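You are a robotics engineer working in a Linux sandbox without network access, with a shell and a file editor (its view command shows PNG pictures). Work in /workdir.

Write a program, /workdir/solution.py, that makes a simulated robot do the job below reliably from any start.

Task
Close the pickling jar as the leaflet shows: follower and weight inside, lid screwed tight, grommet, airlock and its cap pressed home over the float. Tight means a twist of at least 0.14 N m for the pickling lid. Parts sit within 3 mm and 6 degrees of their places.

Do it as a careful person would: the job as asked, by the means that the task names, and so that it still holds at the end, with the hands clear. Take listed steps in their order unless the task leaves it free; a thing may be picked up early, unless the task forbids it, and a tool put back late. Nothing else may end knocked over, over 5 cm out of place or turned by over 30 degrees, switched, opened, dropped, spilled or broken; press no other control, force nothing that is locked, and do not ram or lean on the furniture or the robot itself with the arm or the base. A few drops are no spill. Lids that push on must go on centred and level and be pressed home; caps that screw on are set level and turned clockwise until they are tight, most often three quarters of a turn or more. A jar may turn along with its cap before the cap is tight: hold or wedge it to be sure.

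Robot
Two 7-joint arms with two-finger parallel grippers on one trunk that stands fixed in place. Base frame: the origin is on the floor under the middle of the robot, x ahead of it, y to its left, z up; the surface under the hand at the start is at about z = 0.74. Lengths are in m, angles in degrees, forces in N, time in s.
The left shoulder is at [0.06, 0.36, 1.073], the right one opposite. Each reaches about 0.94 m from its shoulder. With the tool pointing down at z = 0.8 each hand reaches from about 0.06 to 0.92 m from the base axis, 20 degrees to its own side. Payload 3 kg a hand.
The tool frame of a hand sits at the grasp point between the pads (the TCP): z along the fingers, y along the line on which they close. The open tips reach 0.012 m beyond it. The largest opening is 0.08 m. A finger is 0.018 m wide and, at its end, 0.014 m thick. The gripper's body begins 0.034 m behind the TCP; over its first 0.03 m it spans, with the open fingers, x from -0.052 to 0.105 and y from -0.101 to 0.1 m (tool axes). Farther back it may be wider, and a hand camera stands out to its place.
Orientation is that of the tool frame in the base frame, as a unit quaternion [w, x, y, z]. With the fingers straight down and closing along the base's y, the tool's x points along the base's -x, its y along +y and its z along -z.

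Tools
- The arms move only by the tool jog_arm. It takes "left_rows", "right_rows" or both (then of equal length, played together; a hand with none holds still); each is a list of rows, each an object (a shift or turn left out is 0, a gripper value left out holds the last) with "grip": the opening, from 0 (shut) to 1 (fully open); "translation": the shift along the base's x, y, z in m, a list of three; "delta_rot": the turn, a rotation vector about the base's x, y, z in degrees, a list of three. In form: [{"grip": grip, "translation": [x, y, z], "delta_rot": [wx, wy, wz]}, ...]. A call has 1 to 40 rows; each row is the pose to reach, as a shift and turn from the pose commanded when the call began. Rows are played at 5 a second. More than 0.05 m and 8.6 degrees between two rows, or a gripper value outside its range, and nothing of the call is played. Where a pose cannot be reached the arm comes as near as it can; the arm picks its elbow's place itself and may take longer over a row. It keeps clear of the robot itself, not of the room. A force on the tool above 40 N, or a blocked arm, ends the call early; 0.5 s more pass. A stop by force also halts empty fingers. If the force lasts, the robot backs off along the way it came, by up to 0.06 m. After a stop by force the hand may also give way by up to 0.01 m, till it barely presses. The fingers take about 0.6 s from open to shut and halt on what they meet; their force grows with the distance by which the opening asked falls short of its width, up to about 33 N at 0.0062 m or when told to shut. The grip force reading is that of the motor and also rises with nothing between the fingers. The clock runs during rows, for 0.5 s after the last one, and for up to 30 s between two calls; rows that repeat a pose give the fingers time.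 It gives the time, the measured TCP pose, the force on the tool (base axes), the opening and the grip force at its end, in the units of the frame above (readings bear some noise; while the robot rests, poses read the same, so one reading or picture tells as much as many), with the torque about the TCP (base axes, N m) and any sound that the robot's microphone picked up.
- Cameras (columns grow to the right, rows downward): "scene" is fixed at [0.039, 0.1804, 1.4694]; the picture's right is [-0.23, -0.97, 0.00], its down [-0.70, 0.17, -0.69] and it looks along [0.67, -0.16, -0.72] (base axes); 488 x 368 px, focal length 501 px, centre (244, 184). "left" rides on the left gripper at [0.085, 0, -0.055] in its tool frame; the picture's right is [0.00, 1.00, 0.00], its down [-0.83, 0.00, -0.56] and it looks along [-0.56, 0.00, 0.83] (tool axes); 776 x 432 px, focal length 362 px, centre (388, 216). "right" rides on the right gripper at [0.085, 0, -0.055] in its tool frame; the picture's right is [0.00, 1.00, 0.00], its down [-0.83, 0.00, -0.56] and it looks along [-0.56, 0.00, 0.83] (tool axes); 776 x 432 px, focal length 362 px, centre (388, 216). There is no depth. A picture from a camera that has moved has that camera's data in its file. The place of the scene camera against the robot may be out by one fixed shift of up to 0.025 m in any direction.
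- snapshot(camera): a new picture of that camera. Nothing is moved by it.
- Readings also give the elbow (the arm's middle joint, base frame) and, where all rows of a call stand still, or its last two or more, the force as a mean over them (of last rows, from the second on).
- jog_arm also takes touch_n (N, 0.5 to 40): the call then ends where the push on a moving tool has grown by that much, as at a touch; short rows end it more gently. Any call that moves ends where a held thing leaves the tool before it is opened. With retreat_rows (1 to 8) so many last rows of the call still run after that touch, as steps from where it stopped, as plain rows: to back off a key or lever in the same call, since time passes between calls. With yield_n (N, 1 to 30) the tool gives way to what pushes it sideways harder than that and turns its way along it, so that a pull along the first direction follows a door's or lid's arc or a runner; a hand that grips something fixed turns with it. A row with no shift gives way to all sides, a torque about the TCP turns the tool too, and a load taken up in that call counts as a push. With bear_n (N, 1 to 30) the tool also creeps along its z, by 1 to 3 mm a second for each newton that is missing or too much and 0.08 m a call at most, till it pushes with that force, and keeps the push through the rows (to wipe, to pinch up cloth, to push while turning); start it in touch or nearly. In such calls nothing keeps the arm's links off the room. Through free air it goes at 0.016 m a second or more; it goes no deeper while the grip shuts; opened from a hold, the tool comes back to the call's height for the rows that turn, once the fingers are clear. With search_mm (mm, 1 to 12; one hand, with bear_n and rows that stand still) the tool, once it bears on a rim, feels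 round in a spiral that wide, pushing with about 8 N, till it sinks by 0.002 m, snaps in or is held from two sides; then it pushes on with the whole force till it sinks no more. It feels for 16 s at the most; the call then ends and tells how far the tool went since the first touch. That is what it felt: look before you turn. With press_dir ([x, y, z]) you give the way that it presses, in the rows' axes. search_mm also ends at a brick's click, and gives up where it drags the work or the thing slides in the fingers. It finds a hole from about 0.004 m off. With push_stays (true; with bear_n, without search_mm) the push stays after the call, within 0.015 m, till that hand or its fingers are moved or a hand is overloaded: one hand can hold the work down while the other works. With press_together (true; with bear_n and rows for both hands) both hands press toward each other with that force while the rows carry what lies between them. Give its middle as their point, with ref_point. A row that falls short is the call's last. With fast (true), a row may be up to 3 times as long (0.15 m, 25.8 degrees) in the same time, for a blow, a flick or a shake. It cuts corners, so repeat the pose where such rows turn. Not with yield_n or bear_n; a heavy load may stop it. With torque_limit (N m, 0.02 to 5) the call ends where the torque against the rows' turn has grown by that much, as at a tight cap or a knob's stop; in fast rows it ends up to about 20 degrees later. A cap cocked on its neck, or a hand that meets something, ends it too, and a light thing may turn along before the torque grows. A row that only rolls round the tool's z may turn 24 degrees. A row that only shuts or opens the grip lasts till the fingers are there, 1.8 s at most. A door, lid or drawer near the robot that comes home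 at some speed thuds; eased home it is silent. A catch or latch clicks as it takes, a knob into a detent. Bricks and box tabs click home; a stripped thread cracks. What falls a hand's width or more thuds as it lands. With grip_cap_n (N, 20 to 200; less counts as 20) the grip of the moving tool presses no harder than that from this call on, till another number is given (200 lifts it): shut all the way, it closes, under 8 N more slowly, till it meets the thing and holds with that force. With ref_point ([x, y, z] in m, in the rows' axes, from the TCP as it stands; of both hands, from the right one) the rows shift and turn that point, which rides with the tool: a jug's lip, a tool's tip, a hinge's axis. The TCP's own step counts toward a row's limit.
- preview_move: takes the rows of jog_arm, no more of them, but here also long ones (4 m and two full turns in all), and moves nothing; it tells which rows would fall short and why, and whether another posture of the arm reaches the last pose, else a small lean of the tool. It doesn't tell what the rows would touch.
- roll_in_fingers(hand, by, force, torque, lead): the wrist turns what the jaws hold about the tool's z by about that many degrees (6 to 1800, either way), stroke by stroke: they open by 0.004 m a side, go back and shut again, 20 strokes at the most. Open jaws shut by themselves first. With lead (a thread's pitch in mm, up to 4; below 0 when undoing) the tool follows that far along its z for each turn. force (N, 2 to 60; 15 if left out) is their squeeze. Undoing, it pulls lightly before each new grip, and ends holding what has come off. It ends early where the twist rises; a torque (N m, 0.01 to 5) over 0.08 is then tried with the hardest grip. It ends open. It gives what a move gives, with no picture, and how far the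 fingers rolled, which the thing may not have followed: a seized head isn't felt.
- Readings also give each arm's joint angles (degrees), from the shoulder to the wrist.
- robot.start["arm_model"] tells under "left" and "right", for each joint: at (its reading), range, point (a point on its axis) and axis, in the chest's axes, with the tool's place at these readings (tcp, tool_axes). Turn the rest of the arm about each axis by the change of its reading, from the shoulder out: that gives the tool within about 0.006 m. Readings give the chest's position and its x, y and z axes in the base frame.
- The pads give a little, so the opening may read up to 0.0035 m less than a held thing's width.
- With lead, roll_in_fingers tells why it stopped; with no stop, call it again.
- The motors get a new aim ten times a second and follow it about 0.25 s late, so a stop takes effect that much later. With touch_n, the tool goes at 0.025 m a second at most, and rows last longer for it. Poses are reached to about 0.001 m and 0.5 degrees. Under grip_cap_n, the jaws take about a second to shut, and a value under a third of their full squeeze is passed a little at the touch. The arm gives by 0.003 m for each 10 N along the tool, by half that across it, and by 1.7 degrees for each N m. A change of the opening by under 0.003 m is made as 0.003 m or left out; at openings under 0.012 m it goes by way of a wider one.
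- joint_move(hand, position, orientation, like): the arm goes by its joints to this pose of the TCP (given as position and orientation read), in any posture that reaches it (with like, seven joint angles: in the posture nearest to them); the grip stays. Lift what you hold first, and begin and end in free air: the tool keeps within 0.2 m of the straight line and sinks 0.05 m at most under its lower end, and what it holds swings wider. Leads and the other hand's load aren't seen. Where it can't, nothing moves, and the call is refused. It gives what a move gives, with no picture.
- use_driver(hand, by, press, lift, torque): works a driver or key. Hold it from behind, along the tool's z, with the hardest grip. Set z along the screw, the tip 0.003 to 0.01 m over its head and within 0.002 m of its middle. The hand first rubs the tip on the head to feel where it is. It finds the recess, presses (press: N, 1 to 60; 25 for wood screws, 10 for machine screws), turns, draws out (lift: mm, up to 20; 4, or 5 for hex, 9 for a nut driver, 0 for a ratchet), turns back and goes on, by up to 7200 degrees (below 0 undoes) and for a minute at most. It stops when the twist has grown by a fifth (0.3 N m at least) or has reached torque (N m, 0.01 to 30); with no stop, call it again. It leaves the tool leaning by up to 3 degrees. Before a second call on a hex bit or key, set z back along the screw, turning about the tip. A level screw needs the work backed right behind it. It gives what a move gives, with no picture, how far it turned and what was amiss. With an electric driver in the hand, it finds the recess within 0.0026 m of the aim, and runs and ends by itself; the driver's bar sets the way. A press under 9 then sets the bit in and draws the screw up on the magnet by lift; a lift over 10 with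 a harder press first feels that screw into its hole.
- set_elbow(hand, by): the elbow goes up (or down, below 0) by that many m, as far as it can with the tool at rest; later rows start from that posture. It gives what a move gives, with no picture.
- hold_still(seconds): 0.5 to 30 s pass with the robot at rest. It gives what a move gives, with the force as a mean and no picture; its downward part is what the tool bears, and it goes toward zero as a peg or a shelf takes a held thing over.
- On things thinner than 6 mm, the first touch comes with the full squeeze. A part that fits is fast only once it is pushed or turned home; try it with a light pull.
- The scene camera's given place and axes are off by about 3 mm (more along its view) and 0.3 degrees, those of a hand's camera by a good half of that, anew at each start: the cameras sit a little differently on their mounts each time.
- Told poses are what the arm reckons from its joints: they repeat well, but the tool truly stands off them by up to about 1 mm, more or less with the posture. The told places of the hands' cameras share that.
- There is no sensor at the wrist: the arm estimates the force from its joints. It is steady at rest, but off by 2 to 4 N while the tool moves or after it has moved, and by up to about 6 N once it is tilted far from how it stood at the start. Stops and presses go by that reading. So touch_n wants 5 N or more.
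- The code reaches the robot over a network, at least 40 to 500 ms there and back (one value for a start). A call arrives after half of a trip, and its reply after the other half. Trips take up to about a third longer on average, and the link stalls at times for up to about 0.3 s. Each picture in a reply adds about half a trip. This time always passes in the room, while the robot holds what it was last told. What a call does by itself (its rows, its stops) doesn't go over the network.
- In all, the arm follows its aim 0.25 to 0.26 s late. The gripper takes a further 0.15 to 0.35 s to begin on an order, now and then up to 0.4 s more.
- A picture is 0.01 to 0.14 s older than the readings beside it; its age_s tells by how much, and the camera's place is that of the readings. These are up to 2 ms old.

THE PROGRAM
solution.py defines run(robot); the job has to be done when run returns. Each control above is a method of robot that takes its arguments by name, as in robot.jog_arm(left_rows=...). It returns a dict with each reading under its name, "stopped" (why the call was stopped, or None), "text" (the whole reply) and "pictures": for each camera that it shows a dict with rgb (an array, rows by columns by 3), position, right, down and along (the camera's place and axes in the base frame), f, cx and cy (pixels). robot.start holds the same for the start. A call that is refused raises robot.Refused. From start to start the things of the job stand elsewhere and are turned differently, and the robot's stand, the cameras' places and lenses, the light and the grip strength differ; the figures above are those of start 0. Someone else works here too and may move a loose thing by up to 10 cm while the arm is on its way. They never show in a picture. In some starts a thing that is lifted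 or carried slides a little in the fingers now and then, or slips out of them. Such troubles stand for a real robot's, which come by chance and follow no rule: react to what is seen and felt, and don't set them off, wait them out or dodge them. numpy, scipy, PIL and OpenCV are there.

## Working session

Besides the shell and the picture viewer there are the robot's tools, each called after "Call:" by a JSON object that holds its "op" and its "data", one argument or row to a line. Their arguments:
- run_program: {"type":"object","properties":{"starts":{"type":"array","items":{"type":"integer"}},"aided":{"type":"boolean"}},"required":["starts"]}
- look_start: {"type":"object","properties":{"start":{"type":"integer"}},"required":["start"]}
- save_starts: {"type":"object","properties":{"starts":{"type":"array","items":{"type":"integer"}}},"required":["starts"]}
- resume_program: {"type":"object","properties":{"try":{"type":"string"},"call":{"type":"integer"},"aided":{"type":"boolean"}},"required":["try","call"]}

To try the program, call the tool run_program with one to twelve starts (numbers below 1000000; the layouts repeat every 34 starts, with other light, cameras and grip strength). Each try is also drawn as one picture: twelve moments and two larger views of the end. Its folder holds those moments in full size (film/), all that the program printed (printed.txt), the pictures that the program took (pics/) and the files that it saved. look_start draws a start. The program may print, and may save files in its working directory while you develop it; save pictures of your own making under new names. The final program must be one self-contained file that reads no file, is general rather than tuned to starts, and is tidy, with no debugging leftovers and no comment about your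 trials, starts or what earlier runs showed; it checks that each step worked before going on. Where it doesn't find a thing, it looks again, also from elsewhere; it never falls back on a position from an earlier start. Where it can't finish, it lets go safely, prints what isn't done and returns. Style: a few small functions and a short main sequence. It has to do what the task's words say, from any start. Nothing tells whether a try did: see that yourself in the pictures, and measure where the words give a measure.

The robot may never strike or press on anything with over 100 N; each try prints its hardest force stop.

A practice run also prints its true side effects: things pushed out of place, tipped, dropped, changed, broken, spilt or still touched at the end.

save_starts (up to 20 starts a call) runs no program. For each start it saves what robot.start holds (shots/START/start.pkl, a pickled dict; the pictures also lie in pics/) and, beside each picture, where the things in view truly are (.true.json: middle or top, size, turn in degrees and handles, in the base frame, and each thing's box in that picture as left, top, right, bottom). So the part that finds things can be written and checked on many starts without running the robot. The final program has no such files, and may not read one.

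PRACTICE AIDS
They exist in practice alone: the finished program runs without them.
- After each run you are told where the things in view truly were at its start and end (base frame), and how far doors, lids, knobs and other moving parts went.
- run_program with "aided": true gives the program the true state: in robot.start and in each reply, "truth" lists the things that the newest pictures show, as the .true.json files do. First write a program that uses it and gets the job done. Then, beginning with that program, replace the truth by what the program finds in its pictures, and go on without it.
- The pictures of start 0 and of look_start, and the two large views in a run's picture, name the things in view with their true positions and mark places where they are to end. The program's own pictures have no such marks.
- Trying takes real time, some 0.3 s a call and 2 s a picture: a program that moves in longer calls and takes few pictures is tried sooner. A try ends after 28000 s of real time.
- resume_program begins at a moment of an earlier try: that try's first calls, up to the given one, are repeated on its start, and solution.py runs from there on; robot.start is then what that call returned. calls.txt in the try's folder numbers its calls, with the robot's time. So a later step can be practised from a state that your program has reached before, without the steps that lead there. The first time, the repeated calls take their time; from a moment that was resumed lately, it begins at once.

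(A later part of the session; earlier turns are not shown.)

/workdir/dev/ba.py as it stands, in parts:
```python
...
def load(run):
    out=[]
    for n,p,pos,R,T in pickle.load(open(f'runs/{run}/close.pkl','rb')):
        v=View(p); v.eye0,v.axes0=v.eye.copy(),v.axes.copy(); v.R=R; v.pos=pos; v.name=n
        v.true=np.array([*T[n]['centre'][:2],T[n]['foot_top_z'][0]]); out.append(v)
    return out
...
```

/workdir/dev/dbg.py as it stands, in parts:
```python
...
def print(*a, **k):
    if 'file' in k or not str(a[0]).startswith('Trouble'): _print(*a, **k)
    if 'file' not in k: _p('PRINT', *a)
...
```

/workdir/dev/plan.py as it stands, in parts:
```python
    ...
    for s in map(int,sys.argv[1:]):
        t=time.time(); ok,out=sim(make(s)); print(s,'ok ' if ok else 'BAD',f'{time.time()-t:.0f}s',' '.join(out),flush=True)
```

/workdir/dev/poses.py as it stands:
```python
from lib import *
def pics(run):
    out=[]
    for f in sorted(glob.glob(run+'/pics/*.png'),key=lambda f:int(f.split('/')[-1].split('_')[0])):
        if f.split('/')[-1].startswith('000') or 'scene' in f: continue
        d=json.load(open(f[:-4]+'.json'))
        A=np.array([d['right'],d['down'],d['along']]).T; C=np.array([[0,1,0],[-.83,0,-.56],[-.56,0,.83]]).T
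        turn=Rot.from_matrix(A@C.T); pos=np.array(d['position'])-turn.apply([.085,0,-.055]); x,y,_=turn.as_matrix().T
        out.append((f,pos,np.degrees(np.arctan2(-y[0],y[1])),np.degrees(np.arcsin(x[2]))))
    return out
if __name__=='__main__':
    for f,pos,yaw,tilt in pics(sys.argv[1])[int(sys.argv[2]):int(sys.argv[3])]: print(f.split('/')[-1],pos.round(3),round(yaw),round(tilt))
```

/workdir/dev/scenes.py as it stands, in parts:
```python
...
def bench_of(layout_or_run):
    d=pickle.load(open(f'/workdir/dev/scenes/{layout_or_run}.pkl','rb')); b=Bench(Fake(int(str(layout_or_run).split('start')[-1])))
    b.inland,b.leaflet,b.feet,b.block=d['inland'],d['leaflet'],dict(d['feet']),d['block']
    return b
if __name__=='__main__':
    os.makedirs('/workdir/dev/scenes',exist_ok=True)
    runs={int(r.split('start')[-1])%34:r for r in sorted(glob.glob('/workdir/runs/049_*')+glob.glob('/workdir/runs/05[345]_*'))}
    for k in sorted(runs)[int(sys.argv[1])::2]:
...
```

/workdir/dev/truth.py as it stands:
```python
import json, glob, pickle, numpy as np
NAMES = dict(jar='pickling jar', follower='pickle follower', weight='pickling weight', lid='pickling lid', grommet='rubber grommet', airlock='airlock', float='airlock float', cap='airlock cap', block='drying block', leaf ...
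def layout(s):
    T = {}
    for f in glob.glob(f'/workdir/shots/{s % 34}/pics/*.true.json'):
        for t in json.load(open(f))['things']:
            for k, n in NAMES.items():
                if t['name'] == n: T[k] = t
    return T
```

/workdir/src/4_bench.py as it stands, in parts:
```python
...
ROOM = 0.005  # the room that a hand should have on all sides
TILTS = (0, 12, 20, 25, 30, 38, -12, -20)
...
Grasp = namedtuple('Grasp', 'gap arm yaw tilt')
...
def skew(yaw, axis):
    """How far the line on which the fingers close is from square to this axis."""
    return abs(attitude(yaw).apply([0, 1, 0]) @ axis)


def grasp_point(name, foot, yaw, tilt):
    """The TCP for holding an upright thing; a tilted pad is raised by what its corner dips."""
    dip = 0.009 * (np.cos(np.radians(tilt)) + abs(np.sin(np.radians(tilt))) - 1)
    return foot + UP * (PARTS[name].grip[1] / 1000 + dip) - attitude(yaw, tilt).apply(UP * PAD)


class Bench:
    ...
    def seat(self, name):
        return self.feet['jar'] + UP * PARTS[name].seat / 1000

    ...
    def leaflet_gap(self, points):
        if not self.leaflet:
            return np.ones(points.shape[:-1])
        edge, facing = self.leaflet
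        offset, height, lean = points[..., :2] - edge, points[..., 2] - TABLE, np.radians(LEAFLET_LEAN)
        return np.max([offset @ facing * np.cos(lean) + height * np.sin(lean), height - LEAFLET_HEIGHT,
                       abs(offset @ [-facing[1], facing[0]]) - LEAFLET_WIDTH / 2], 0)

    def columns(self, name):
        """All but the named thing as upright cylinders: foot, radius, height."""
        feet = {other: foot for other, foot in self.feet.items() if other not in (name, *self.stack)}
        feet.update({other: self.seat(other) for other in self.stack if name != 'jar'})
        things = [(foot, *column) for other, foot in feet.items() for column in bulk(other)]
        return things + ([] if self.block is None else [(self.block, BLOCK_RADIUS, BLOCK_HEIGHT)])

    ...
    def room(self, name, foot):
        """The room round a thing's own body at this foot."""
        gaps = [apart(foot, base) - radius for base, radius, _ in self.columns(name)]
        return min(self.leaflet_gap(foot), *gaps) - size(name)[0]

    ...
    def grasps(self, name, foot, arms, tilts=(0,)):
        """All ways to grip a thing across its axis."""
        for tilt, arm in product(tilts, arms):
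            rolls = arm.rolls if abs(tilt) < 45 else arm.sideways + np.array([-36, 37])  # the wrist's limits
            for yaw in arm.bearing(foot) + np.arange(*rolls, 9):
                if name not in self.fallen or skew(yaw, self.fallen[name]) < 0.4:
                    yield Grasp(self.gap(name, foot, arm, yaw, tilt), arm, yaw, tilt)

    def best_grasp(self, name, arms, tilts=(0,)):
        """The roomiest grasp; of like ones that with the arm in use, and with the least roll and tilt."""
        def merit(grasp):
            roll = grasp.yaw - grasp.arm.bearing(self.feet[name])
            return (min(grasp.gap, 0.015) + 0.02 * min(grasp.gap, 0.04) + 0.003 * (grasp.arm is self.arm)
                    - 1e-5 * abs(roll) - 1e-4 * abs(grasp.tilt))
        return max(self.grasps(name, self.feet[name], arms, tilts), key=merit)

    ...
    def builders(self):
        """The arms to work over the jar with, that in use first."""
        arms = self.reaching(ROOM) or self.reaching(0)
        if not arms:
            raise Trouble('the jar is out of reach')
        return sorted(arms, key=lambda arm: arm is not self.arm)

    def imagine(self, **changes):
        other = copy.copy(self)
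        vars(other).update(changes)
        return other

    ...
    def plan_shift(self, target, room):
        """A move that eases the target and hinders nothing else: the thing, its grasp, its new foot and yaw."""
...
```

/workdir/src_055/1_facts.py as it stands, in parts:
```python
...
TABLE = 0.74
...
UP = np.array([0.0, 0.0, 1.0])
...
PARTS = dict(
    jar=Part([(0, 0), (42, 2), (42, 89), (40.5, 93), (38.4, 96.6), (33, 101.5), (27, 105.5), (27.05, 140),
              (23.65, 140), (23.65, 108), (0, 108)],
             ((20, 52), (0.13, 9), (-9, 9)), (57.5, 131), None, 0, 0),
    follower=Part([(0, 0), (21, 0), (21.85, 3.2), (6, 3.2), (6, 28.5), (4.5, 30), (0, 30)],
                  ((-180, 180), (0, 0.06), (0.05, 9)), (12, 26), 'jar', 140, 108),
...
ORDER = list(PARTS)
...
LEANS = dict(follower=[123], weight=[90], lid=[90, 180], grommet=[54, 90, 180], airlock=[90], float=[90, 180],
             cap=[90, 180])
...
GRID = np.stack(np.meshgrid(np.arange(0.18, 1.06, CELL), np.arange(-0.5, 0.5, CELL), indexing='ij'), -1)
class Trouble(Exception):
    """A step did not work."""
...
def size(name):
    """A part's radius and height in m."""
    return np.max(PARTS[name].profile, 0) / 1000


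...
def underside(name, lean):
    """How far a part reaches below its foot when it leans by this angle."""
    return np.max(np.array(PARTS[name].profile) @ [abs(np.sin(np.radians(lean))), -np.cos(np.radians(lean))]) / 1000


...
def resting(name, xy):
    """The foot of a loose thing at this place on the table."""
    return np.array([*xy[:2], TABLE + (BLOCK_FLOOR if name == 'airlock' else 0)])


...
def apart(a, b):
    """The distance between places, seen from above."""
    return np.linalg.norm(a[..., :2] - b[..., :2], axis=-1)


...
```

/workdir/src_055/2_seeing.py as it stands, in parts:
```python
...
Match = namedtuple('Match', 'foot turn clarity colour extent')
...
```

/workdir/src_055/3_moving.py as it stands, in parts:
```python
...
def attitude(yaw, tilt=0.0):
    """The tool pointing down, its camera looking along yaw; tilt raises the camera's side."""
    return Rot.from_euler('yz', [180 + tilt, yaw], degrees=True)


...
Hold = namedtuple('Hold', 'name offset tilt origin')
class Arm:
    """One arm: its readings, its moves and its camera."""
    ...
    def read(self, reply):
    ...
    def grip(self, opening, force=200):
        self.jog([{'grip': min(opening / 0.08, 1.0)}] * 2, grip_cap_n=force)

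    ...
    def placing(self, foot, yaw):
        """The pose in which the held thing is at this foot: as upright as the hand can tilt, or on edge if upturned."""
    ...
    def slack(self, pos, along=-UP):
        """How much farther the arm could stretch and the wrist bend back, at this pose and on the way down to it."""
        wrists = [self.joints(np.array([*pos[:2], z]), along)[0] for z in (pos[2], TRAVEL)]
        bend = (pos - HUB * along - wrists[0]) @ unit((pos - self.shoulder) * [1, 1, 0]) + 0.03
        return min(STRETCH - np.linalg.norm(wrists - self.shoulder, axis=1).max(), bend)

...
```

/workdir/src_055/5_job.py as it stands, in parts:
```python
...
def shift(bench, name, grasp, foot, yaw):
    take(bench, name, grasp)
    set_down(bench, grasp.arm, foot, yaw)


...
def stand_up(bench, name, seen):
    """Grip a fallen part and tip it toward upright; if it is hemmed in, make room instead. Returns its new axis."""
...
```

```bash
cd /workdir/dev; cat > stages.py <<'E'
"""Cache the bench as it is at each part's turn, for every layout."""
from scenes import *
for k in range(int(sys.argv[1]),34,2):
    b=bench_of(k); out={}; t=time.time()
    for name in ORDER[1:]:
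        for _ in range(8):
            plan=next(filter(None,(b.plan_shift(n,r) for n in ORDER if n in b.feet for r in (0.014,0.008))),None)
            if not plan: break
            n,g,foot,yaw=plan; b.feet[n]=foot; b.arm=g.arm
        g=b.best_grasp(name,b.builders()); b.arm=g.arm
        out[name]=dict(feet=dict(b.feet),stack=list(b.stack),arm=b.arms.index(b.arm))
        del b.feet[name]; b.stack.append(name)
    pickle.dump(out,open(f'scenes/stages{k}.pkl','wb')); print(k,round(time.time()-t),flush=True)
E
export OMP_NUM_THREADS=1 OPENBLAS_NUM_THREADS=1; (python3 stages.py 0 > /tmp/st0.txt 2>&1 & python3 stages.py 1 > /tmp/st1.txt 2>&1; wait); cat /tmp/st0.txt /tmp/st1.txt | tr '\n' ';'
```

```text
0 9;2 1;4 2;6 0;8 12;10 6;12 0;14 4;16 0;18 1;20 19;22 3;24 13;26 1;28 6;30 8;32 8;1 1;3 8;5 0;7 0;9 1;11 4;13 42;15 1;17 0;19 0;21 0;23 0;25 5;27 3;29 21;31 4;33 24;
```

```bash
cd /workdir/dev; cat > rounds.py <<'E'
"""Abstract simulator of the recovery rounds: planning is real, motion and physics are idealised."""
from scenes import *
import lib
TIP_OK=dict(follower=50,weight=50,lid=55,grommet=28,airlock=12,float=22,cap=55)
W={}
def _pose(arm,pos,yaw,tilt): arm.pos,arm.yaw,arm.tilt,arm.turn=pos,yaw,tilt,attitude(yaw,tilt)
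def _hover(bench,name,foot,grasp):
    if grasp.gap<0: raise Trouble(f'no hand can get at the {name} ({grasp.gap*1000:.0f})')
    bench.arm=grasp.arm; W['log'].append(f'[{name[:3]} {grasp.arm.side[0]} t{grasp.tilt} g{grasp.gap*1000:.0f}')
def _seize(name,foot,grasp): _pose(grasp.arm,grasp_point(name,foot,grasp.yaw,grasp.tilt),grasp.yaw,grasp.tilt)
def _take(bench,name,grasp):
    foot=bench.feet[name]; _hover(bench,name,foot,grasp); _seize(name,foot,grasp); arm=grasp.arm; bench.handled=name
    arm.hold=Hold(name,arm.turn.inv().apply(foot-arm.pos),grasp.tilt,foot)
def lying(name,xy,lean,heading):
    return Match(np.r_[xy[:2],TABLE+underside(name,lean)],Rot.from_euler('yz',[lean,heading],degrees=True),1,1,1)
def _set_down(bench,arm,foot,yaw):
    name=arm.hold.name; _pose(arm,*arm.placing(foot,yaw))
    axis=(arm.turn*attitude(0,arm.hold.tilt).inv()).apply(UP); arm.hold=None
    lean=np.degrees(np.arccos(np.clip(axis[2],-1,1))); W['log'].append(f'->{np.round(foot[:2],2)} t{arm.tilt:.0f} lean{lean:.0f}]')
    bench.feet[name]=foot
    if name==W['name']:
        rest=0 if lean<TIP_OK[name] else min(LEANS[name],key=lambda l:abs(l-lean))
        W['part']=lying(name,foot,rest,np.degrees(np.arctan2(axis[1],axis[0]))); W['lean']=rest
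lib.hover,lib.seize,lib.take,lib.set_down=_hover,_seize,_take,_set_down
Arm.park=lambda s:None
def case(k,name,seed):
    r=np.random.default_rng([k,ORDER.index(name),seed]); b=bench_of(k); d=pickle.load(open(f'/workdir/dev/scenes/stages{k}.pkl','rb'))[name]
    b.feet,b.stack,b.arm=dict(d['feet']),list(d['stack']),b.arms[d['arm']]; origin=b.feet.pop(name)
    while True:
        t=r.choice([0,1,r.random()]); c=origin+t*(b.feet['jar']-origin)+np.r_[r.normal(0,0.045,2),0]
        lean,heading=r.choice(LEANS[name]),r.uniform(0,360); axis=Rot.from_euler('yz',[lean,heading],degrees=True).apply(UP)
        foot=resting('x',c-axis*size(name)[1]/2); i=np.unravel_index(apart(GRID,c).argmin(),GRID.shape[:2])
        thin=size(name)[0]*(1-abs(axis[2]))*0.3
        if b.inland[i]>0.02 and min(b.room(name,foot),b.room(name,foot+axis*[1,1,0]*size(name)[1]))>0: break
    W.update(name=name,part=lying(name,foot,lean,heading),lean=lean,log=[f'{np.round(c[:2],3)} lean {lean} hd {heading:.0f}:'])
    res='LOOP'
    for n in range(6):
        b.feet.pop(name,None)
        try: lib.stand_up(b,name,W['part'])
        except Trouble as t: res='DEAD'; W['log'].append(str(t)); break
        if W['lean']==0: res='ok'; break
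    if res=='ok':
        for _ in range(8):
            plan=next(filter(None,(b.plan_shift(m,q) for m in ORDER if m in b.feet for q in (0.014,0.008))),None)
            if not plan: break
            lib.shift(b,*plan)
        if b.best_grasp(name,b.builders()).gap<0: res='STUCK'
    return res,n+1,W['log']
if __name__=='__main__':
    half=int(sys.argv[1]); seed=int(sys.argv[2])
    for name in sys.argv[3:]:
        for k in range(half,34,2):
            t=time.time(); res,n,log=case(k,name,seed); print(res,name,k,seed,'n',n,f'{time.time()-t:.0f}s',*log,flush=True)
E
export OMP_NUM_THREADS=1 OPENBLAS_NUM_THREADS=1; (timeout 560 python3 rounds.py 0 0 float grommet > /tmp/r0.txt 2>&1 & timeout 560 python3 rounds.py 1 0 float grommet > /tmp/r1.txt 2>&1; wait); cat /tmp/r0.txt /tmp/r1.txt | cut -d' ' -f1,2 | sort | uniq -c; cat /tmp/r0.txt /tmp/r1.txt | grep -v '^ok' | cut -c1-330
```

```text
      5 DEAD float
      1 DEAD grommet
      3 LOOP float
     26 ok float
     33 ok grommet
DEAD float 2 0 n 1 1s [0.601 0.105] lean 90 hd 331: no hand can get at the float (-0)
LOOP float 4 0 n 6 3s [ 0.748 -0.168] lean 90 hd 138: [flo r t20 g8 ->[0.68 0.03] t58 lean52] [flo r t12 g17 ->[0.68 0.03] t59 lean43] [flo r t12 g17 ->[0.68 0.03] t59 lean43] [flo r t12 g17 ->[0.68 0.03] t59 lean43] [flo r t12 g17 ->[0.68 0.03] t59 lean43] [flo r t12 g17 ->[0.68 0.03] t59 lean43]
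DEAD float 16 0 n 1 1s [ 0.619 -0.109] lean 90 hd 255: no hand can get at the float (-2)
DEAD float 20 0 n 1 3s [ 0.549 -0.005] lean 180 hd 333: no hand can get at the float (-1)
LOOP float 32 0 n 6 4s [0.562 0.081] lean 90 hd 284: [flo r t0 g6 ->[ 0.75 -0.15] t58 lean32] [flo r t20 g6 ->[ 0.75 -0.15] t58 lean52] [flo r t20 g6 ->[ 0.75 -0.15] t58 lean52] [flo r t20 g6 ->[ 0.75 -0.15] t58 lean52] [flo r t20 g6 ->[ 0.75 -0.15] t58 lean52] [flo r t20 g6 ->[ 0.75 -0.15] t58 lean52]
DEAD float 9 0 n 1 1s [0.471 0.033] lean 90 hd 304: no hand can get at the float (-22)
LOOP float 17 0 n 6 2s [0.519 0.005] lean 90 hd 359: [flo l t0 g9 ->[ 0.66 -0.03] t58 lean32] [flo l t0 g10 ->[ 0.66 -0.03] t58 lean32] [flo l t0 g10 ->[ 0.66 -0.03] t58 lean32] [flo l t0 g10 ->[ 0.66 -0.03] t58 lean32] [flo l t0 g10 ->[ 0.66 -0.03] t58 lean32] [flo l t0 g10 ->[ 0.66 -0.03] t58 lean32]
DEAD float 23 0 n 1 2s [0.656 0.173] lean 180 hd 55: no hand can get at the float (-0)
DEAD grommet 11 0 n 1 17s [ 0.496 -0.055] lean 54 hd 52: no hand can get at the grommet (-6)
```

```bash
cd /workdir/dev; export OMP_NUM_THREADS=1 OPENBLAS_NUM_THREADS=1; (timeout 570 python3 rounds.py 0 0 cap airlock lid weight follower > /tmp/r0b.txt 2>&1 & timeout 570 python3 rounds.py 1 0 cap airlock lid weight follower > /tmp/r1b.txt 2>&1; wait); cat /tmp/r0b.txt /tmp/r1b.txt | cut -d' ' -f1,2 | sort | uniq -c; cat /tmp/r0b.txt /tmp/r1b.txt | grep -v '^ok' | cut -c1-300
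```

```text
      9 DEAD airlock
      6 DEAD cap
      1 DEAD follower
      1 DEAD weight
      5 LOOP airlock
      2 LOOP follower
      1 STUCK follower
     20 ok airlock
     28 ok cap
     30 ok follower
     34 ok lid
     33 ok weight
DEAD cap 10 0 n 1 1s [ 0.82  -0.062] lean 180 hd 101: no hand can get at the cap (-1)
DEAD cap 20 0 n 1 3s [ 0.586 -0.01 ] lean 180 hd 103: no hand can get at the cap (-1)
DEAD cap 28 0 n 1 1s [0.654 0.086] lean 90 hd 248: no hand can get at the cap (-2)
DEAD airlock 0 0 n 1 1s [0.48 0.11] lean 90 hd 336: [air r t-25 g6 there is no free place for the airlock
DEAD airlock 4 0 n 1 1s [ 0.554 -0.183] lean 90 hd 80: [air r t-20 g9 there is no free place for the airlock
DEAD airlock 14 0 n 1 1s [0.357 0.063] lean 90 hd 154: [air r t-25 g18 there is no free place for the airlock
LOOP airlock 18 0 n 6 152s [ 0.544 -0.062] lean 90 hd 276: [air r t38 g2 ->[ 0.46 -0.08] t65 lean63] [air l t38 g2 ->[ 0.46 -0.08] t66 lean62] [air l t38 g1 ->[ 0.46 -0.08] t66 lean62] [air l t38 g1 ->[ 0.46 -0.08] t66 lean62] [air l t38 g1 ->[ 0.46 -0.08] t66 lean62] [air l t38 g1 ->[ 0.46 -0.08] t
DEAD airlock 22 0 n 1 0s [0.686 0.121] lean 90 hd 281: [air l t-12 g8 there is no free place for the airlock
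DEAD airlock 24 0 n 2 33s [ 0.553 -0.144] lean 90 hd 89: [air l t30 g8 ->[ 0.47 -0.17] t68 lean52] no hand can get at the airlock (-0)
DEAD airlock 26 0 n 1 5s [0.392 0.119] lean 90 hd 266: no hand can get at the airlock (-3)
DEAD airlock 28 0 n 1 35s [0.475 0.12 ] lean 90 hd 202: no hand can get at the airlock (-3)
LOOP airlock 32 0 n 6 153s [ 0.687 -0.105] lean 90 hd 97: [air r t12 g10 ->[ 0.59 -0.11] t-43 lean35] [air r t38 g1 ->[ 0.59 -0.11] t66 lean62] [air l t38 g1 ->[ 0.59 -0.11] t66 lean62] [air l t38 g1 ->[ 0.59 -0.11] t66 lean62] [air l t38 g1 ->[ 0.59 -0.11] t66 lean62] [air l t38 g1 ->[ 0.59 -0.11] 
DEAD weight 22 0 n 1 7s [ 0.741 -0.064] lean 90 hd 219: no hand can get at the weight (-0)
DEAD follower 10 0 n 1 5s [0.826 0.007] lean 123 hd 68: no hand can get at the follower (-0)
LOOP follower 30 0 n 6 2s [ 0.608 -0.118] lean 123 hd 56: [fol l t0 g5 ->[ 0.59 -0.14] t63 lean61] [fol l t0 g16 ->[ 0.59 -0.14] t64 lean60] [fol l t0 g16 ->[ 0.59 -0.14] t64 lean60] [fol l t0 g16 ->[ 0.59 -0.14] t64 lean60] [fol l t0 g16 ->[ 0.59 -0.14] t64 lean60] [fol l t0 g16 ->[ 0.59 -0.14] t64
DEAD cap 1 0 n 1 3s [ 0.609 -0.04 ] lean 180 hd 193: no hand can get at the cap (-0)
DEAD cap 17 0 n 1 1s [0.53  0.112] lean 90 hd 253: no hand can get at the cap (-4)
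DEAD cap 27 0 n 1 1s [ 0.617 -0.07 ] lean 90 hd 186: no hand can get at the cap (-2)
DEAD airlock 1 0 n 1 30s [ 0.431 -0.184] lean 90 hd 330: no hand can get at the airlock (-4)
LOOP airlock 3 0 n 6 171s [ 0.524 -0.085] lean 90 hd 268: [air r t30 g3 ->[ 0.44 -0.09] t65 lean55] [air r t38 g1 ->[ 0.44 -0.09] t66 lean62] [air r t38 g1 ->[ 0.44 -0.09] t66 lean62] [air r t38 g1 ->[ 0.44 -0.09] t66 lean62] [air r t38 g1 ->[ 0.44 -0.09] t66 lean62] [air r t38 g1 ->[ 0.44 -0.09] t6
LOOP airlock 5 0 n 6 102s [ 0.374 -0.285] lean 90 hd 332: [air l t12 g7 ->[ 0.43 -0.18] t75 lean27] [air l t38 g1 ->[ 0.43 -0.18] t66 lean62] [air l t38 g1 ->[ 0.43 -0.18] t66 lean62] [air l t38 g1 ->[ 0.43 -0.18] t66 lean62] [air l t38 g1 ->[ 0.43 -0.18] t66 lean62] [air l t38 g1 ->[ 0.43 -0.18] t6
DEAD airlock 25 0 n 2 4s [0.54  0.091] lean 90 hd 219: [jar l t0 g100 ->[0.42 0.16] t0 lean0] [air l t20 g5 there is no free place for the airlock
LOOP airlock 27 0 n 6 103s [ 0.486 -0.097] lean 90 hd 62: [jar l t0 g82 ->[ 0.59 -0.09] t0 lean0] [air l t20 g9 ->[0.42 0.01] t72 lean38] [air r t30 g2 ->[0.42 0.01] t68 lean52] [air l t25 g2 ->[0.42 0.01] t72 lean43] [air r t30 g2 ->[0.42 0.01] t68 lean52] [air l t25 g2 ->[0.42 0.01] t72 lean43]
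LOOP follower 9 0 n 6 3s [0.535 0.149] lean 123 hd 173: [fol l t38 g11 ->[0.8  0.19] t56 lean108] [fol l t0 g21 ->[0.81 0.19] t63 lean60] [fol l t0 g6 ->[0.81 0.19] t63 lean60] [fol l t0 g6 ->[0.81 0.19] t63 lean60] [fol l t0 g6 ->[0.81 0.19] t63 lean60] [fol l t0 g6 ->[0.81 0.19] t63 lean60]
STUCK follower 21 0 n 1 27s [ 0.557 -0.022] lean 123 hd 279: [fol r t-25 g6 ->[ 0.86 -0.32] t63 lean36]
```

```bash
cd /workdir/dev; python3 - <<'E'
s=open('rounds.py').read()
s=s.replace("def case(k,name,seed):\n","def setup(k,name,seed):\n").replace("    res='LOOP'\n","    return b\ndef case(k,name,seed):\n    b=setup(k,name,seed); res='LOOP'\n")
open('rounds.py','w').write(s)
E
cat > dead.py <<'E'
from rounds import *
cases=[('float',k) for k in (2,16,20,9,23)]+[('grommet',11),('weight',22),('follower',10)]+[('cap',k) for k in (10,20,28,1,17,27)]+[('airlock',k) for k in (26,28,1)]
for name,k in cases:
    b=setup(k,name,0); seen=W['part']; axis=seen.turn.apply(UP); pad=seen.foot+0.7*size(name)[1]*axis
    foot=np.array([*pad[:2],max(pad[2],TABLE+0.011)-PARTS[name].grip[1]/1000])
    sc=b.imagine(feet={**b.feet,name:foot},fallen={name:axis}); free=b.imagine(feet={**b.feet,name:foot})
    best=lambda gs:max(gs,key=lambda g:g.gap,default=Grasp(-1,b.arm,0,0))
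    f=lambda g:f'{g.gap*1000:.0f}({g.arm.side[0]} t{g.tilt})'
    allg=list(free.grasps(name,foot,b.arms,(*TILTS,-25,-32,-38,44)))
    near=sorted([(apart(base,foot)-r,r,h) for base,r,h in sc.columns(name)])[:2]
    print(name,k,W['log'][0],'| now',f(best(sc.grasps(name,foot,b.arms,(*TILTS,-25)))),'more tilts',f(best(g for g in allg if skew(g.yaw,axis)<0.4)),
      'skew.6',f(best(g for g in allg if skew(g.yaw,axis)<0.6)),'ends',f(best(g for g in allg if skew(g.yaw,axis)>0.9)),'any',f(best(allg)),
      '| near',np.round(np.array(near)*1000).astype(int).tolist(),'leaf',round(b.leaflet_gap(foot)*1000),'slack',[round(a.slack(foot)*1000) for a in b.arms])
E
python3 dead.py
```

```text
float 2 [0.601 0.105] lean 90 hd 331: | now -0(r t30) more tilts -0(r t30) skew.6 -0(r t30) ends -1(r t25) any -0(r t30) | near [[20, 42, 100], [32, 31, 16]] leaf 165 slack [118, 69]
float 16 [ 0.619 -0.109] lean 90 hd 255: | now -2(l t30) more tilts -2(l t30) skew.6 11(r t30) ends 12(r t-25) any 17(r t38) | near [[51, 42, 100], [63, 31, 16]] leaf 79 slack [52, 118]
float 20 [ 0.549 -0.005] lean 180 hd 333: | now -1(l t-25) more tilts -0(l t44) skew.6 -0(l t44) ends -1000(l t0) any -0(l t44) | near [[28, 42, 100], [39, 31, 16]] leaf 139 slack [118, 118]
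float 9 [0.471 0.033] lean 90 hd 304: | now -22(l t20) more tilts -9(l t-38) skew.6 -9(l t-38) ends -6(r t44) any -6(r t44) | near [[12, 42, 100], [23, 31, 16]] leaf 111 slack [118, 118]
float 23 [0.656 0.173] lean 180 hd 55: | now -0(r t38) more tilts -0(r t38) skew.6 -0(r t38) ends -1000(l t0) any -0(r t38) | near [[25, 42, 100], [36, 31, 16]] leaf 288 slack [118, -13]
grommet 11 [ 0.496 -0.055] lean 54 hd 52: | now -6(l t38) more tilts -6(r t-32) skew.6 2(r t0) ends -1000(l t0) any 12(l t44) | near [[26, 43, 20], [52, 17, 66]] leaf 103 slack [118, 118]
weight 22 [ 0.741 -0.064] lean 90 hd 219: | now -0(l t12) more tilts -0(l t12) skew.6 -0(l t12) ends -1(r t38) any -0(l t12) | near [[43, 42, 100], [57, 28, 140]] leaf 26 slack [-14, 46]
follower 10 [0.826 0.007] lean 123 hd 68: | now -0(r t-20) more tilts -0(r t-20) skew.6 3(l t-25) ends -1000(r t0) any 12(l t-25) | near [[88, 42, 100], [102, 28, 140]] leaf 241 slack [-55, -65]
cap 10 [ 0.82  -0.062] lean 180 hd 101: | now -1(l t30) more tilts -1(l t30) skew.6 -1(l t30) ends -1000(r t0) any -1(l t30) | near [[21, 42, 100], [32, 31, 16]] leaf 185 slack [-81, -30]
cap 20 [ 0.586 -0.01 ] lean 180 hd 103: | now -1(l t38) more tilts -1(l t38) skew.6 -1(l t38) ends -1000(l t0) any -1(l t38) | near [[23, 42, 100], [34, 31, 16]] leaf 144 slack [118, 118]
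cap 28 [0.654 0.086] lean 90 hd 248: | now -2(r t12) more tilts -2(r t12) skew.6 -2(r t25) ends 2(r t-32) any 3(l t-32) | near [[23, 42, 100], [34, 31, 16]] leaf 225 slack [118, 44]
cap 1 [ 0.609 -0.04 ] lean 180 hd 193: | now -0(r t38) more tilts -0(r t38) skew.6 -0(r t38) ends -1000(r t0) any -0(r t38) | near [[23, 42, 100], [34, 31, 16]] leaf 214 slack [103, 118]
cap 17 [0.53  0.112] lean 90 hd 253: | now -4(l t20) more tilts -4(l t20) skew.6 1(r t-32) ends 5(l t-32) any 5(r t-32) | near [[25, 42, 100], [37, 31, 16]] leaf 271 slack [118, 118]
cap 27 [ 0.617 -0.07 ] lean 90 hd 186: | now -2(l t30) more tilts -0(r t-32) skew.6 3(l t-32) ends -1(l t-32) any 3(l t-32) | near [[24, 42, 100], [35, 31, 16]] leaf 147 slack [81, 118]
airlock 26 [0.392 0.119] lean 90 hd 266: | now -3(l t25) more tilts -2(r t-32) skew.6 0(r t-32) ends 4(l t-32) any 4(l t-32) | near [[25, 42, 100], [37, 31, 16]] leaf 254 slack [118, 118]
airlock 28 [0.475 0.12 ] lean 90 hd 202: | now -3(l t30) more tilts -0(r t44) skew.6 1(l t44) ends 23(r t0) any 23(r t0) | near [[31, 43, 20], [43, 10, 30]] leaf 223 slack [118, 118]
airlock 1 [ 0.431 -0.184] lean 90 hd 330: | now -4(l t30) more tilts -1(r t44) skew.6 -1(r t44) ends 21(l t0) any 21(l t0) | near [[26, 43, 20], [121, 20, 12]] leaf 87 slack [112, 118]
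```

```bash
cd /workdir; for f in runs/04[89]_*/log.txt runs/05[34]_*/log.txt; do n=$(grep -c 'PRINT.*\(slipped\|no longer\)' $f); if [ $n -gt 0 ]; then echo "== $f"; grep -E 'PRINT.*(slipped|no longer)|^     fallen|>> stand_up' $f | cut -c1-120; fi; done; grep -h -c slipped runs/055*/printed.txt | tr '\n' ' '
```

```text
== runs/049_start113/log.txt
PRINT Trouble with the weight: the weight slipped out of the fingers
     fallen [0. 0. 1.]
PRINT Trouble with the weight: the weight slipped out of the fingers
     fallen [0. 0. 1.]
== runs/053_start136/log.txt
PRINT Trouble with the grommet: the grommet slipped out of the fingers
     fallen [0.57 0.57 0.59]
>> stand_up grommet
     fallen [0. 0. 1.]
== runs/053_start138/log.txt
PRINT Trouble with the grommet: the grommet is no longer in the fingers
     fallen [0. 0. 1.]
== runs/053_start145/log.txt
PRINT Trouble with the grommet: the grommet slipped out of the fingers
     fallen [0. 0. 1.]
== runs/053_start163/log.txt
     fallen [0. 0. 1.]
PRINT Trouble with the grommet: the grommet is no longer in the fingers
     fallen [0. 0. 1.]
PRINT Trouble with the grommet: the grommet slipped out of the fingers
     fallen [-0.81  0.    0.59]
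>> stand_up grommet
     fallen [0. 0. 1.]
== runs/054_start152/log.txt
     fallen [0. 0. 1.]
PRINT Trouble with the float: the float slipped out of the fingers
     fallen [0.26 0.97 0.  ]
>> stand_up float
PRINT Trouble with the float: the float slipped out of the fingers
     fallen [1. 0. 0.]
>> stand_up float
     fallen [ 0.  0. -1.]
>> stand_up float
PRINT Trouble with the float: the float slipped out of the fingers
     fallen [0.87 0.5  0.  ]
>> stand_up float
     fallen [ 0.  0. -1.]
>> stand_up float
     fallen [0.87 0.5  0.  ]
>> stand_up float
     fallen [0. 0. 1.]
== runs/054_start153/log.txt
PRINT Trouble with the grommet: the grommet slipped out of the fingers
     fallen [0. 0. 1.]
== runs/054_start159/log.txt
PRINT Trouble with the grommet: the grommet slipped out of the fingers
     fallen [0. 0. 1.]
0 0 0 2 1 1 0 0 1 0 0 0 
```

```bash
cd /workdir; grep -h -o 'the [a-z]* \(slipped out\|is no longer\)' runs/*/printed.txt runs/*/log.txt | sort | uniq -c; cd dev; cat > blk.py <<'E'
from rounds import *
for k in range(34):
    b=bench_of(k); d=pickle.load(open(f'/workdir/dev/scenes/stages{k}.pkl','rb'))['airlock']
    b.feet,b.stack=dict(d['feet']),list(d['stack']); b.feet.pop('airlock'); out=[]
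    for foot in (resting('airlock',b.block)-0.008*UP+ROOM*UP, b.seat('airlock')-0.008*UP):
        for tilt in (65,80,-52):
            out.append(' '.join('%4.0f'%(1000*max(g.gap for g in b.grasps('airlock',foot,[a],[tilt]))) for a in b.arms))
    print('%2d'%k,np.round(b.block[:2],2),'jar',np.round(b.feet['jar'][:2],2),' | '.join(out))
E
python3 blk.py; python3 ik.py
```

```text
      1 the airlock slipped out
      6 the cap slipped out
      9 the float slipped out
      2 the follower slipped out
      5 the grommet is no longer
     21 the grommet slipped out
      3 the jar slipped out
     23 the lid slipped out
     14 the weight slipped out
 0 [ 0.46 -0.11] jar [0.41 0.05]   13  -16 |    7  -16 |    1    1 |   23   23 |   24   24 |   23   23
 1 [ 0.48 -0.14] jar [ 0.63 -0.1 ]   25   25 |   11   11 |  -13    1 |   23   23 |   24   24 |   23   23
 2 [0.45 0.05] jar [0.57 0.05]   23   25 |   11   11 |  -13  -21 |   23   23 |   24   24 |   23   23
 3 [ 0.44 -0.09] jar [0.64 0.03]   25   25 |   11   11 |    1    1 |   23   23 |   24   24 |   23   23
 4 [ 0.51 -0.08] jar [ 0.62 -0.12]   25   25 |   11   11 |   -0  -23 |   23   23 |   24   24 |   23   23
 5 [ 0.43 -0.18] jar [ 0.56 -0.2 ]   25   25 |   11   11 |  -20   -9 |   23   23 |   24   24 |   23   23
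 6 [ 0.44 -0.05] jar [ 0.32 -0.02]    1  -21 |   -8  -21 |    1    1 |   23   23 |   24   24 |   23   23
 7 [0.51 0.03] jar [0.52 0.16]   25  -14 |   11  -12 |  -24    1 |   23   23 |   24   24 |   23   23
 8 [ 0.58 -0.13] jar [ 0.78 -0.09]   21   25 |   11   11 |    1    1 |   23   23 |   24   24 |   23   23
 9 [ 0.45 -0.04] jar [0.51 0.07]   15   19 |   11   11 |  -23  -10 |   23   23 |   24   24 |   23   23
10 [ 0.55 -0.11] jar [ 0.78 -0.11]   25   25 |   11   11 |    1    1 |   23   23 |   24   24 |   23   23
11 [ 0.45 -0.  ] jar [0.54 0.04]   21   23 |   11   11 |  -23    1 |   23   23 |   24   24 |   23   23
12 [ 0.41 -0.05] jar [0.57 0.04]   25   24 |   11   11 |    1    1 |   23   23 |   24   24 |   23   23
13 [ 0.55 -0.18] jar [ 0.65 -0.21]   25   25 |   11   11 |   -0  -25 |   23   23 |   24   24 |   23   23
14 [ 0.45 -0.09] jar [0.45 0.05]   25  -12 |   11  -12 |   -5    1 |   23   23 |   24   24 |   23   23
15 [ 0.53 -0.06] jar [0.65 0.01]   25   25 |   11   11 |  -21   -9 |   23   23 |   24   24 |   23   23
16 [ 0.38 -0.1 ] jar [ 0.54 -0.07]   25   25 |   11   11 |   -7    1 |   23   23 |   24   24 |   23   23
17 [ 0.36 -0.09] jar [0.59 0.12]   25   25 |   11   11 |    1    1 |   23   23 |   24   24 |   23   23
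18 [ 0.46 -0.08] jar [ 0.64 -0.1 ]   25   25 |   11   11 |    1    1 |   23   23 |   24   24 |   23   23
19 [0.46 0.01] jar [ 0.58 -0.1 ]   25   25 |   11   11 |    1  -11 |   23   23 |   24   24 |   23   23
20 [0.49 0.06] jar [0.59 0.06]   19   25 |   10   11 |   -8  -26 |   23   23 |   24   24 |   23   23
21 [ 0.46 -0.04] jar [0.7  0.13]   25   25 |   11   11 |    1    1 |   23   23 |   24   24 |   23   23
22 [0.6  0.08] jar [0.72 0.02]   24   25 |   11   11 |    1   -1 |   23   23 |   24   24 |   23   23
23 [ 0.45 -0.03] jar [0.72 0.14]   25   25 |   11    9 |    1    1 |   23   23 |   24   24 |   23   23
24 [ 0.47 -0.17] jar [ 0.65 -0.09]   25   25 |   11   11 |    1  -14 |   23   23 |   24   24 |   23   23
25 [ 0.48 -0.05] jar [0.5  0.16]    7   25 |   -4   11 |    1    1 |   23   23 |   24   24 |   23   23
26 [ 0.37 -0.09] jar [0.34 0.14]   25   25 |   11   11 |    1    1 |   23   23 |   24   24 |   23   23
27 [0.42 0.01] jar [ 0.57 -0.12]   25   25 |   11   11 |    1    1 |   23   23 |   24   24 |   23   23
28 [0.47 0.04] jar [0.69 0.03]   25   25 |   11   11 |    1    1 |   23   23 |   24   24 |   23   23
29 [ 0.52 -0.04] jar [ 0.7  -0.11]   25   25 |   11   11 |    1    1 |   23   23 |   24   24 |   23   23
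30 [ 0.37 -0.09] jar [ 0.71 -0.11]   25   25 |   11   11 |    1    1 |   23   23 |   24   24 |   23   23
31 [ 0.62 -0.05] jar [ 0.47 -0.05]   -3   10 |   -8    5 |    1    1 |   23   23 |   24   24 |   23   23
32 [ 0.59 -0.11] jar [0.66 0.03]   25   15 |   10   11 |   -9    1 |   23   23 |   24   24 |   23   23
33 [ 0.43 -0.08] jar [ 0.67 -0.01]   10   25 |    2   11 |    1    1 |   23   23 |   24   24 |   23   23
[-189.   99.] 1.0 -1.0
62 0.77 0.4 NO  -43   20  -27  -84 | ok    0 -115   60   -3 | ok    0  -63   67  -13 | ok    0  -27   83  -12 | ok    0    0   91    0 | ok    0   27   83   12 | ok    0   63   67   13
62 0.77 0.55 NO  -60    1  -27  -91 | ok    0 -114   53  -17 | ok    0  -62   72  -27 | ok    0  -29   99  -23 | ok    0    0  118    0 | ok    0   29   99   23 | ok    0   62   72   27
62 0.77 0.7 NO    0    0  -27 -179 | ok    0 -107   46  -34 | ok    0  -60   79  -45 | NO  -37    0   99  -44 | NO    0    0  100    0 | NO   37    0   99   44 | ok    0   60   79   45
62 1.03 0.4 NO   27  -68  -27 -119 | ok    0  -89   49  -52 | ok    0  -54   85  -40 | ok    0  -27  108  -24 | ok    0    0  118    0 | ok    0   27  108   24 | ok    0   54   85   40
62 1.03 0.55 NO   -1    0  -27 -179 | ok    0  -93   45  -52 | ok    0  -57   84  -47 | ok    0  -32  118  -33 | ok    0    0  139    0 | ok    0   32  118   33 | ok    0   57   84   47
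62 1.03 0.7 NO    0    0  -27 -179 | ok    0  -88   43  -61 | ok    0  -58   89  -59 | NO  -52   -1  115  -61 | NO    0    0  116    0 | NO   53    0  115   61 | ok    0   58   89   59
-25 0.77 0.4 ok    0    0   44 -180 | ok    0   25   39 -161 | ok    0   60   28 -150 | ok    0  108   17 -148 | ok  -19  158    9 -148 | ok    0   64  -25    3 | ok  -47   -8   14  113
-25 0.77 0.55 ok    0    0   60 -180 | ok    0   19   53 -154 | ok    0   44   36 -132 | ok    0   78   16 -117 | ok    0    0  -16    0 | ok  -13  -70   11  113 | ok  -28  -15   28  113
-25 0.77 0.7 ok    0    0   89 -180 | ok    0   16   75 -146 | ok    0   32   50 -117 | ok    0   47   23  -87 | ok    0    0    1    0 | ok    0  -47   23   87 | ok   -7  -25   48  113
-25 1.03 0.4 ok    0    0   81 -180 | ok    0   15   76 -148 | ok    0   28   60 -115 | ok    0   31   37  -72 | ok    0    0   21    0 | ok    0  -31   37   72 | ok    4  -26   60  113
-25 1.03 0.55 ok    0    0   89 -180 | ok    0   15   81 -145 | ok    0   28   61 -111 | ok    0   31   36  -71 | ok    0    0   19    0 | ok    0  -31   36   71 | ok    0  -28   61  111
-25 1.03 0.7 NO    0    0  114 -179 | ok    0   15  100 -139 | ok    0   26   71 -105 | ok    0   27   43  -65 | ok    0    0   27    0 | ok    0  -26   43   65 | ok    0  -26   71  105
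```

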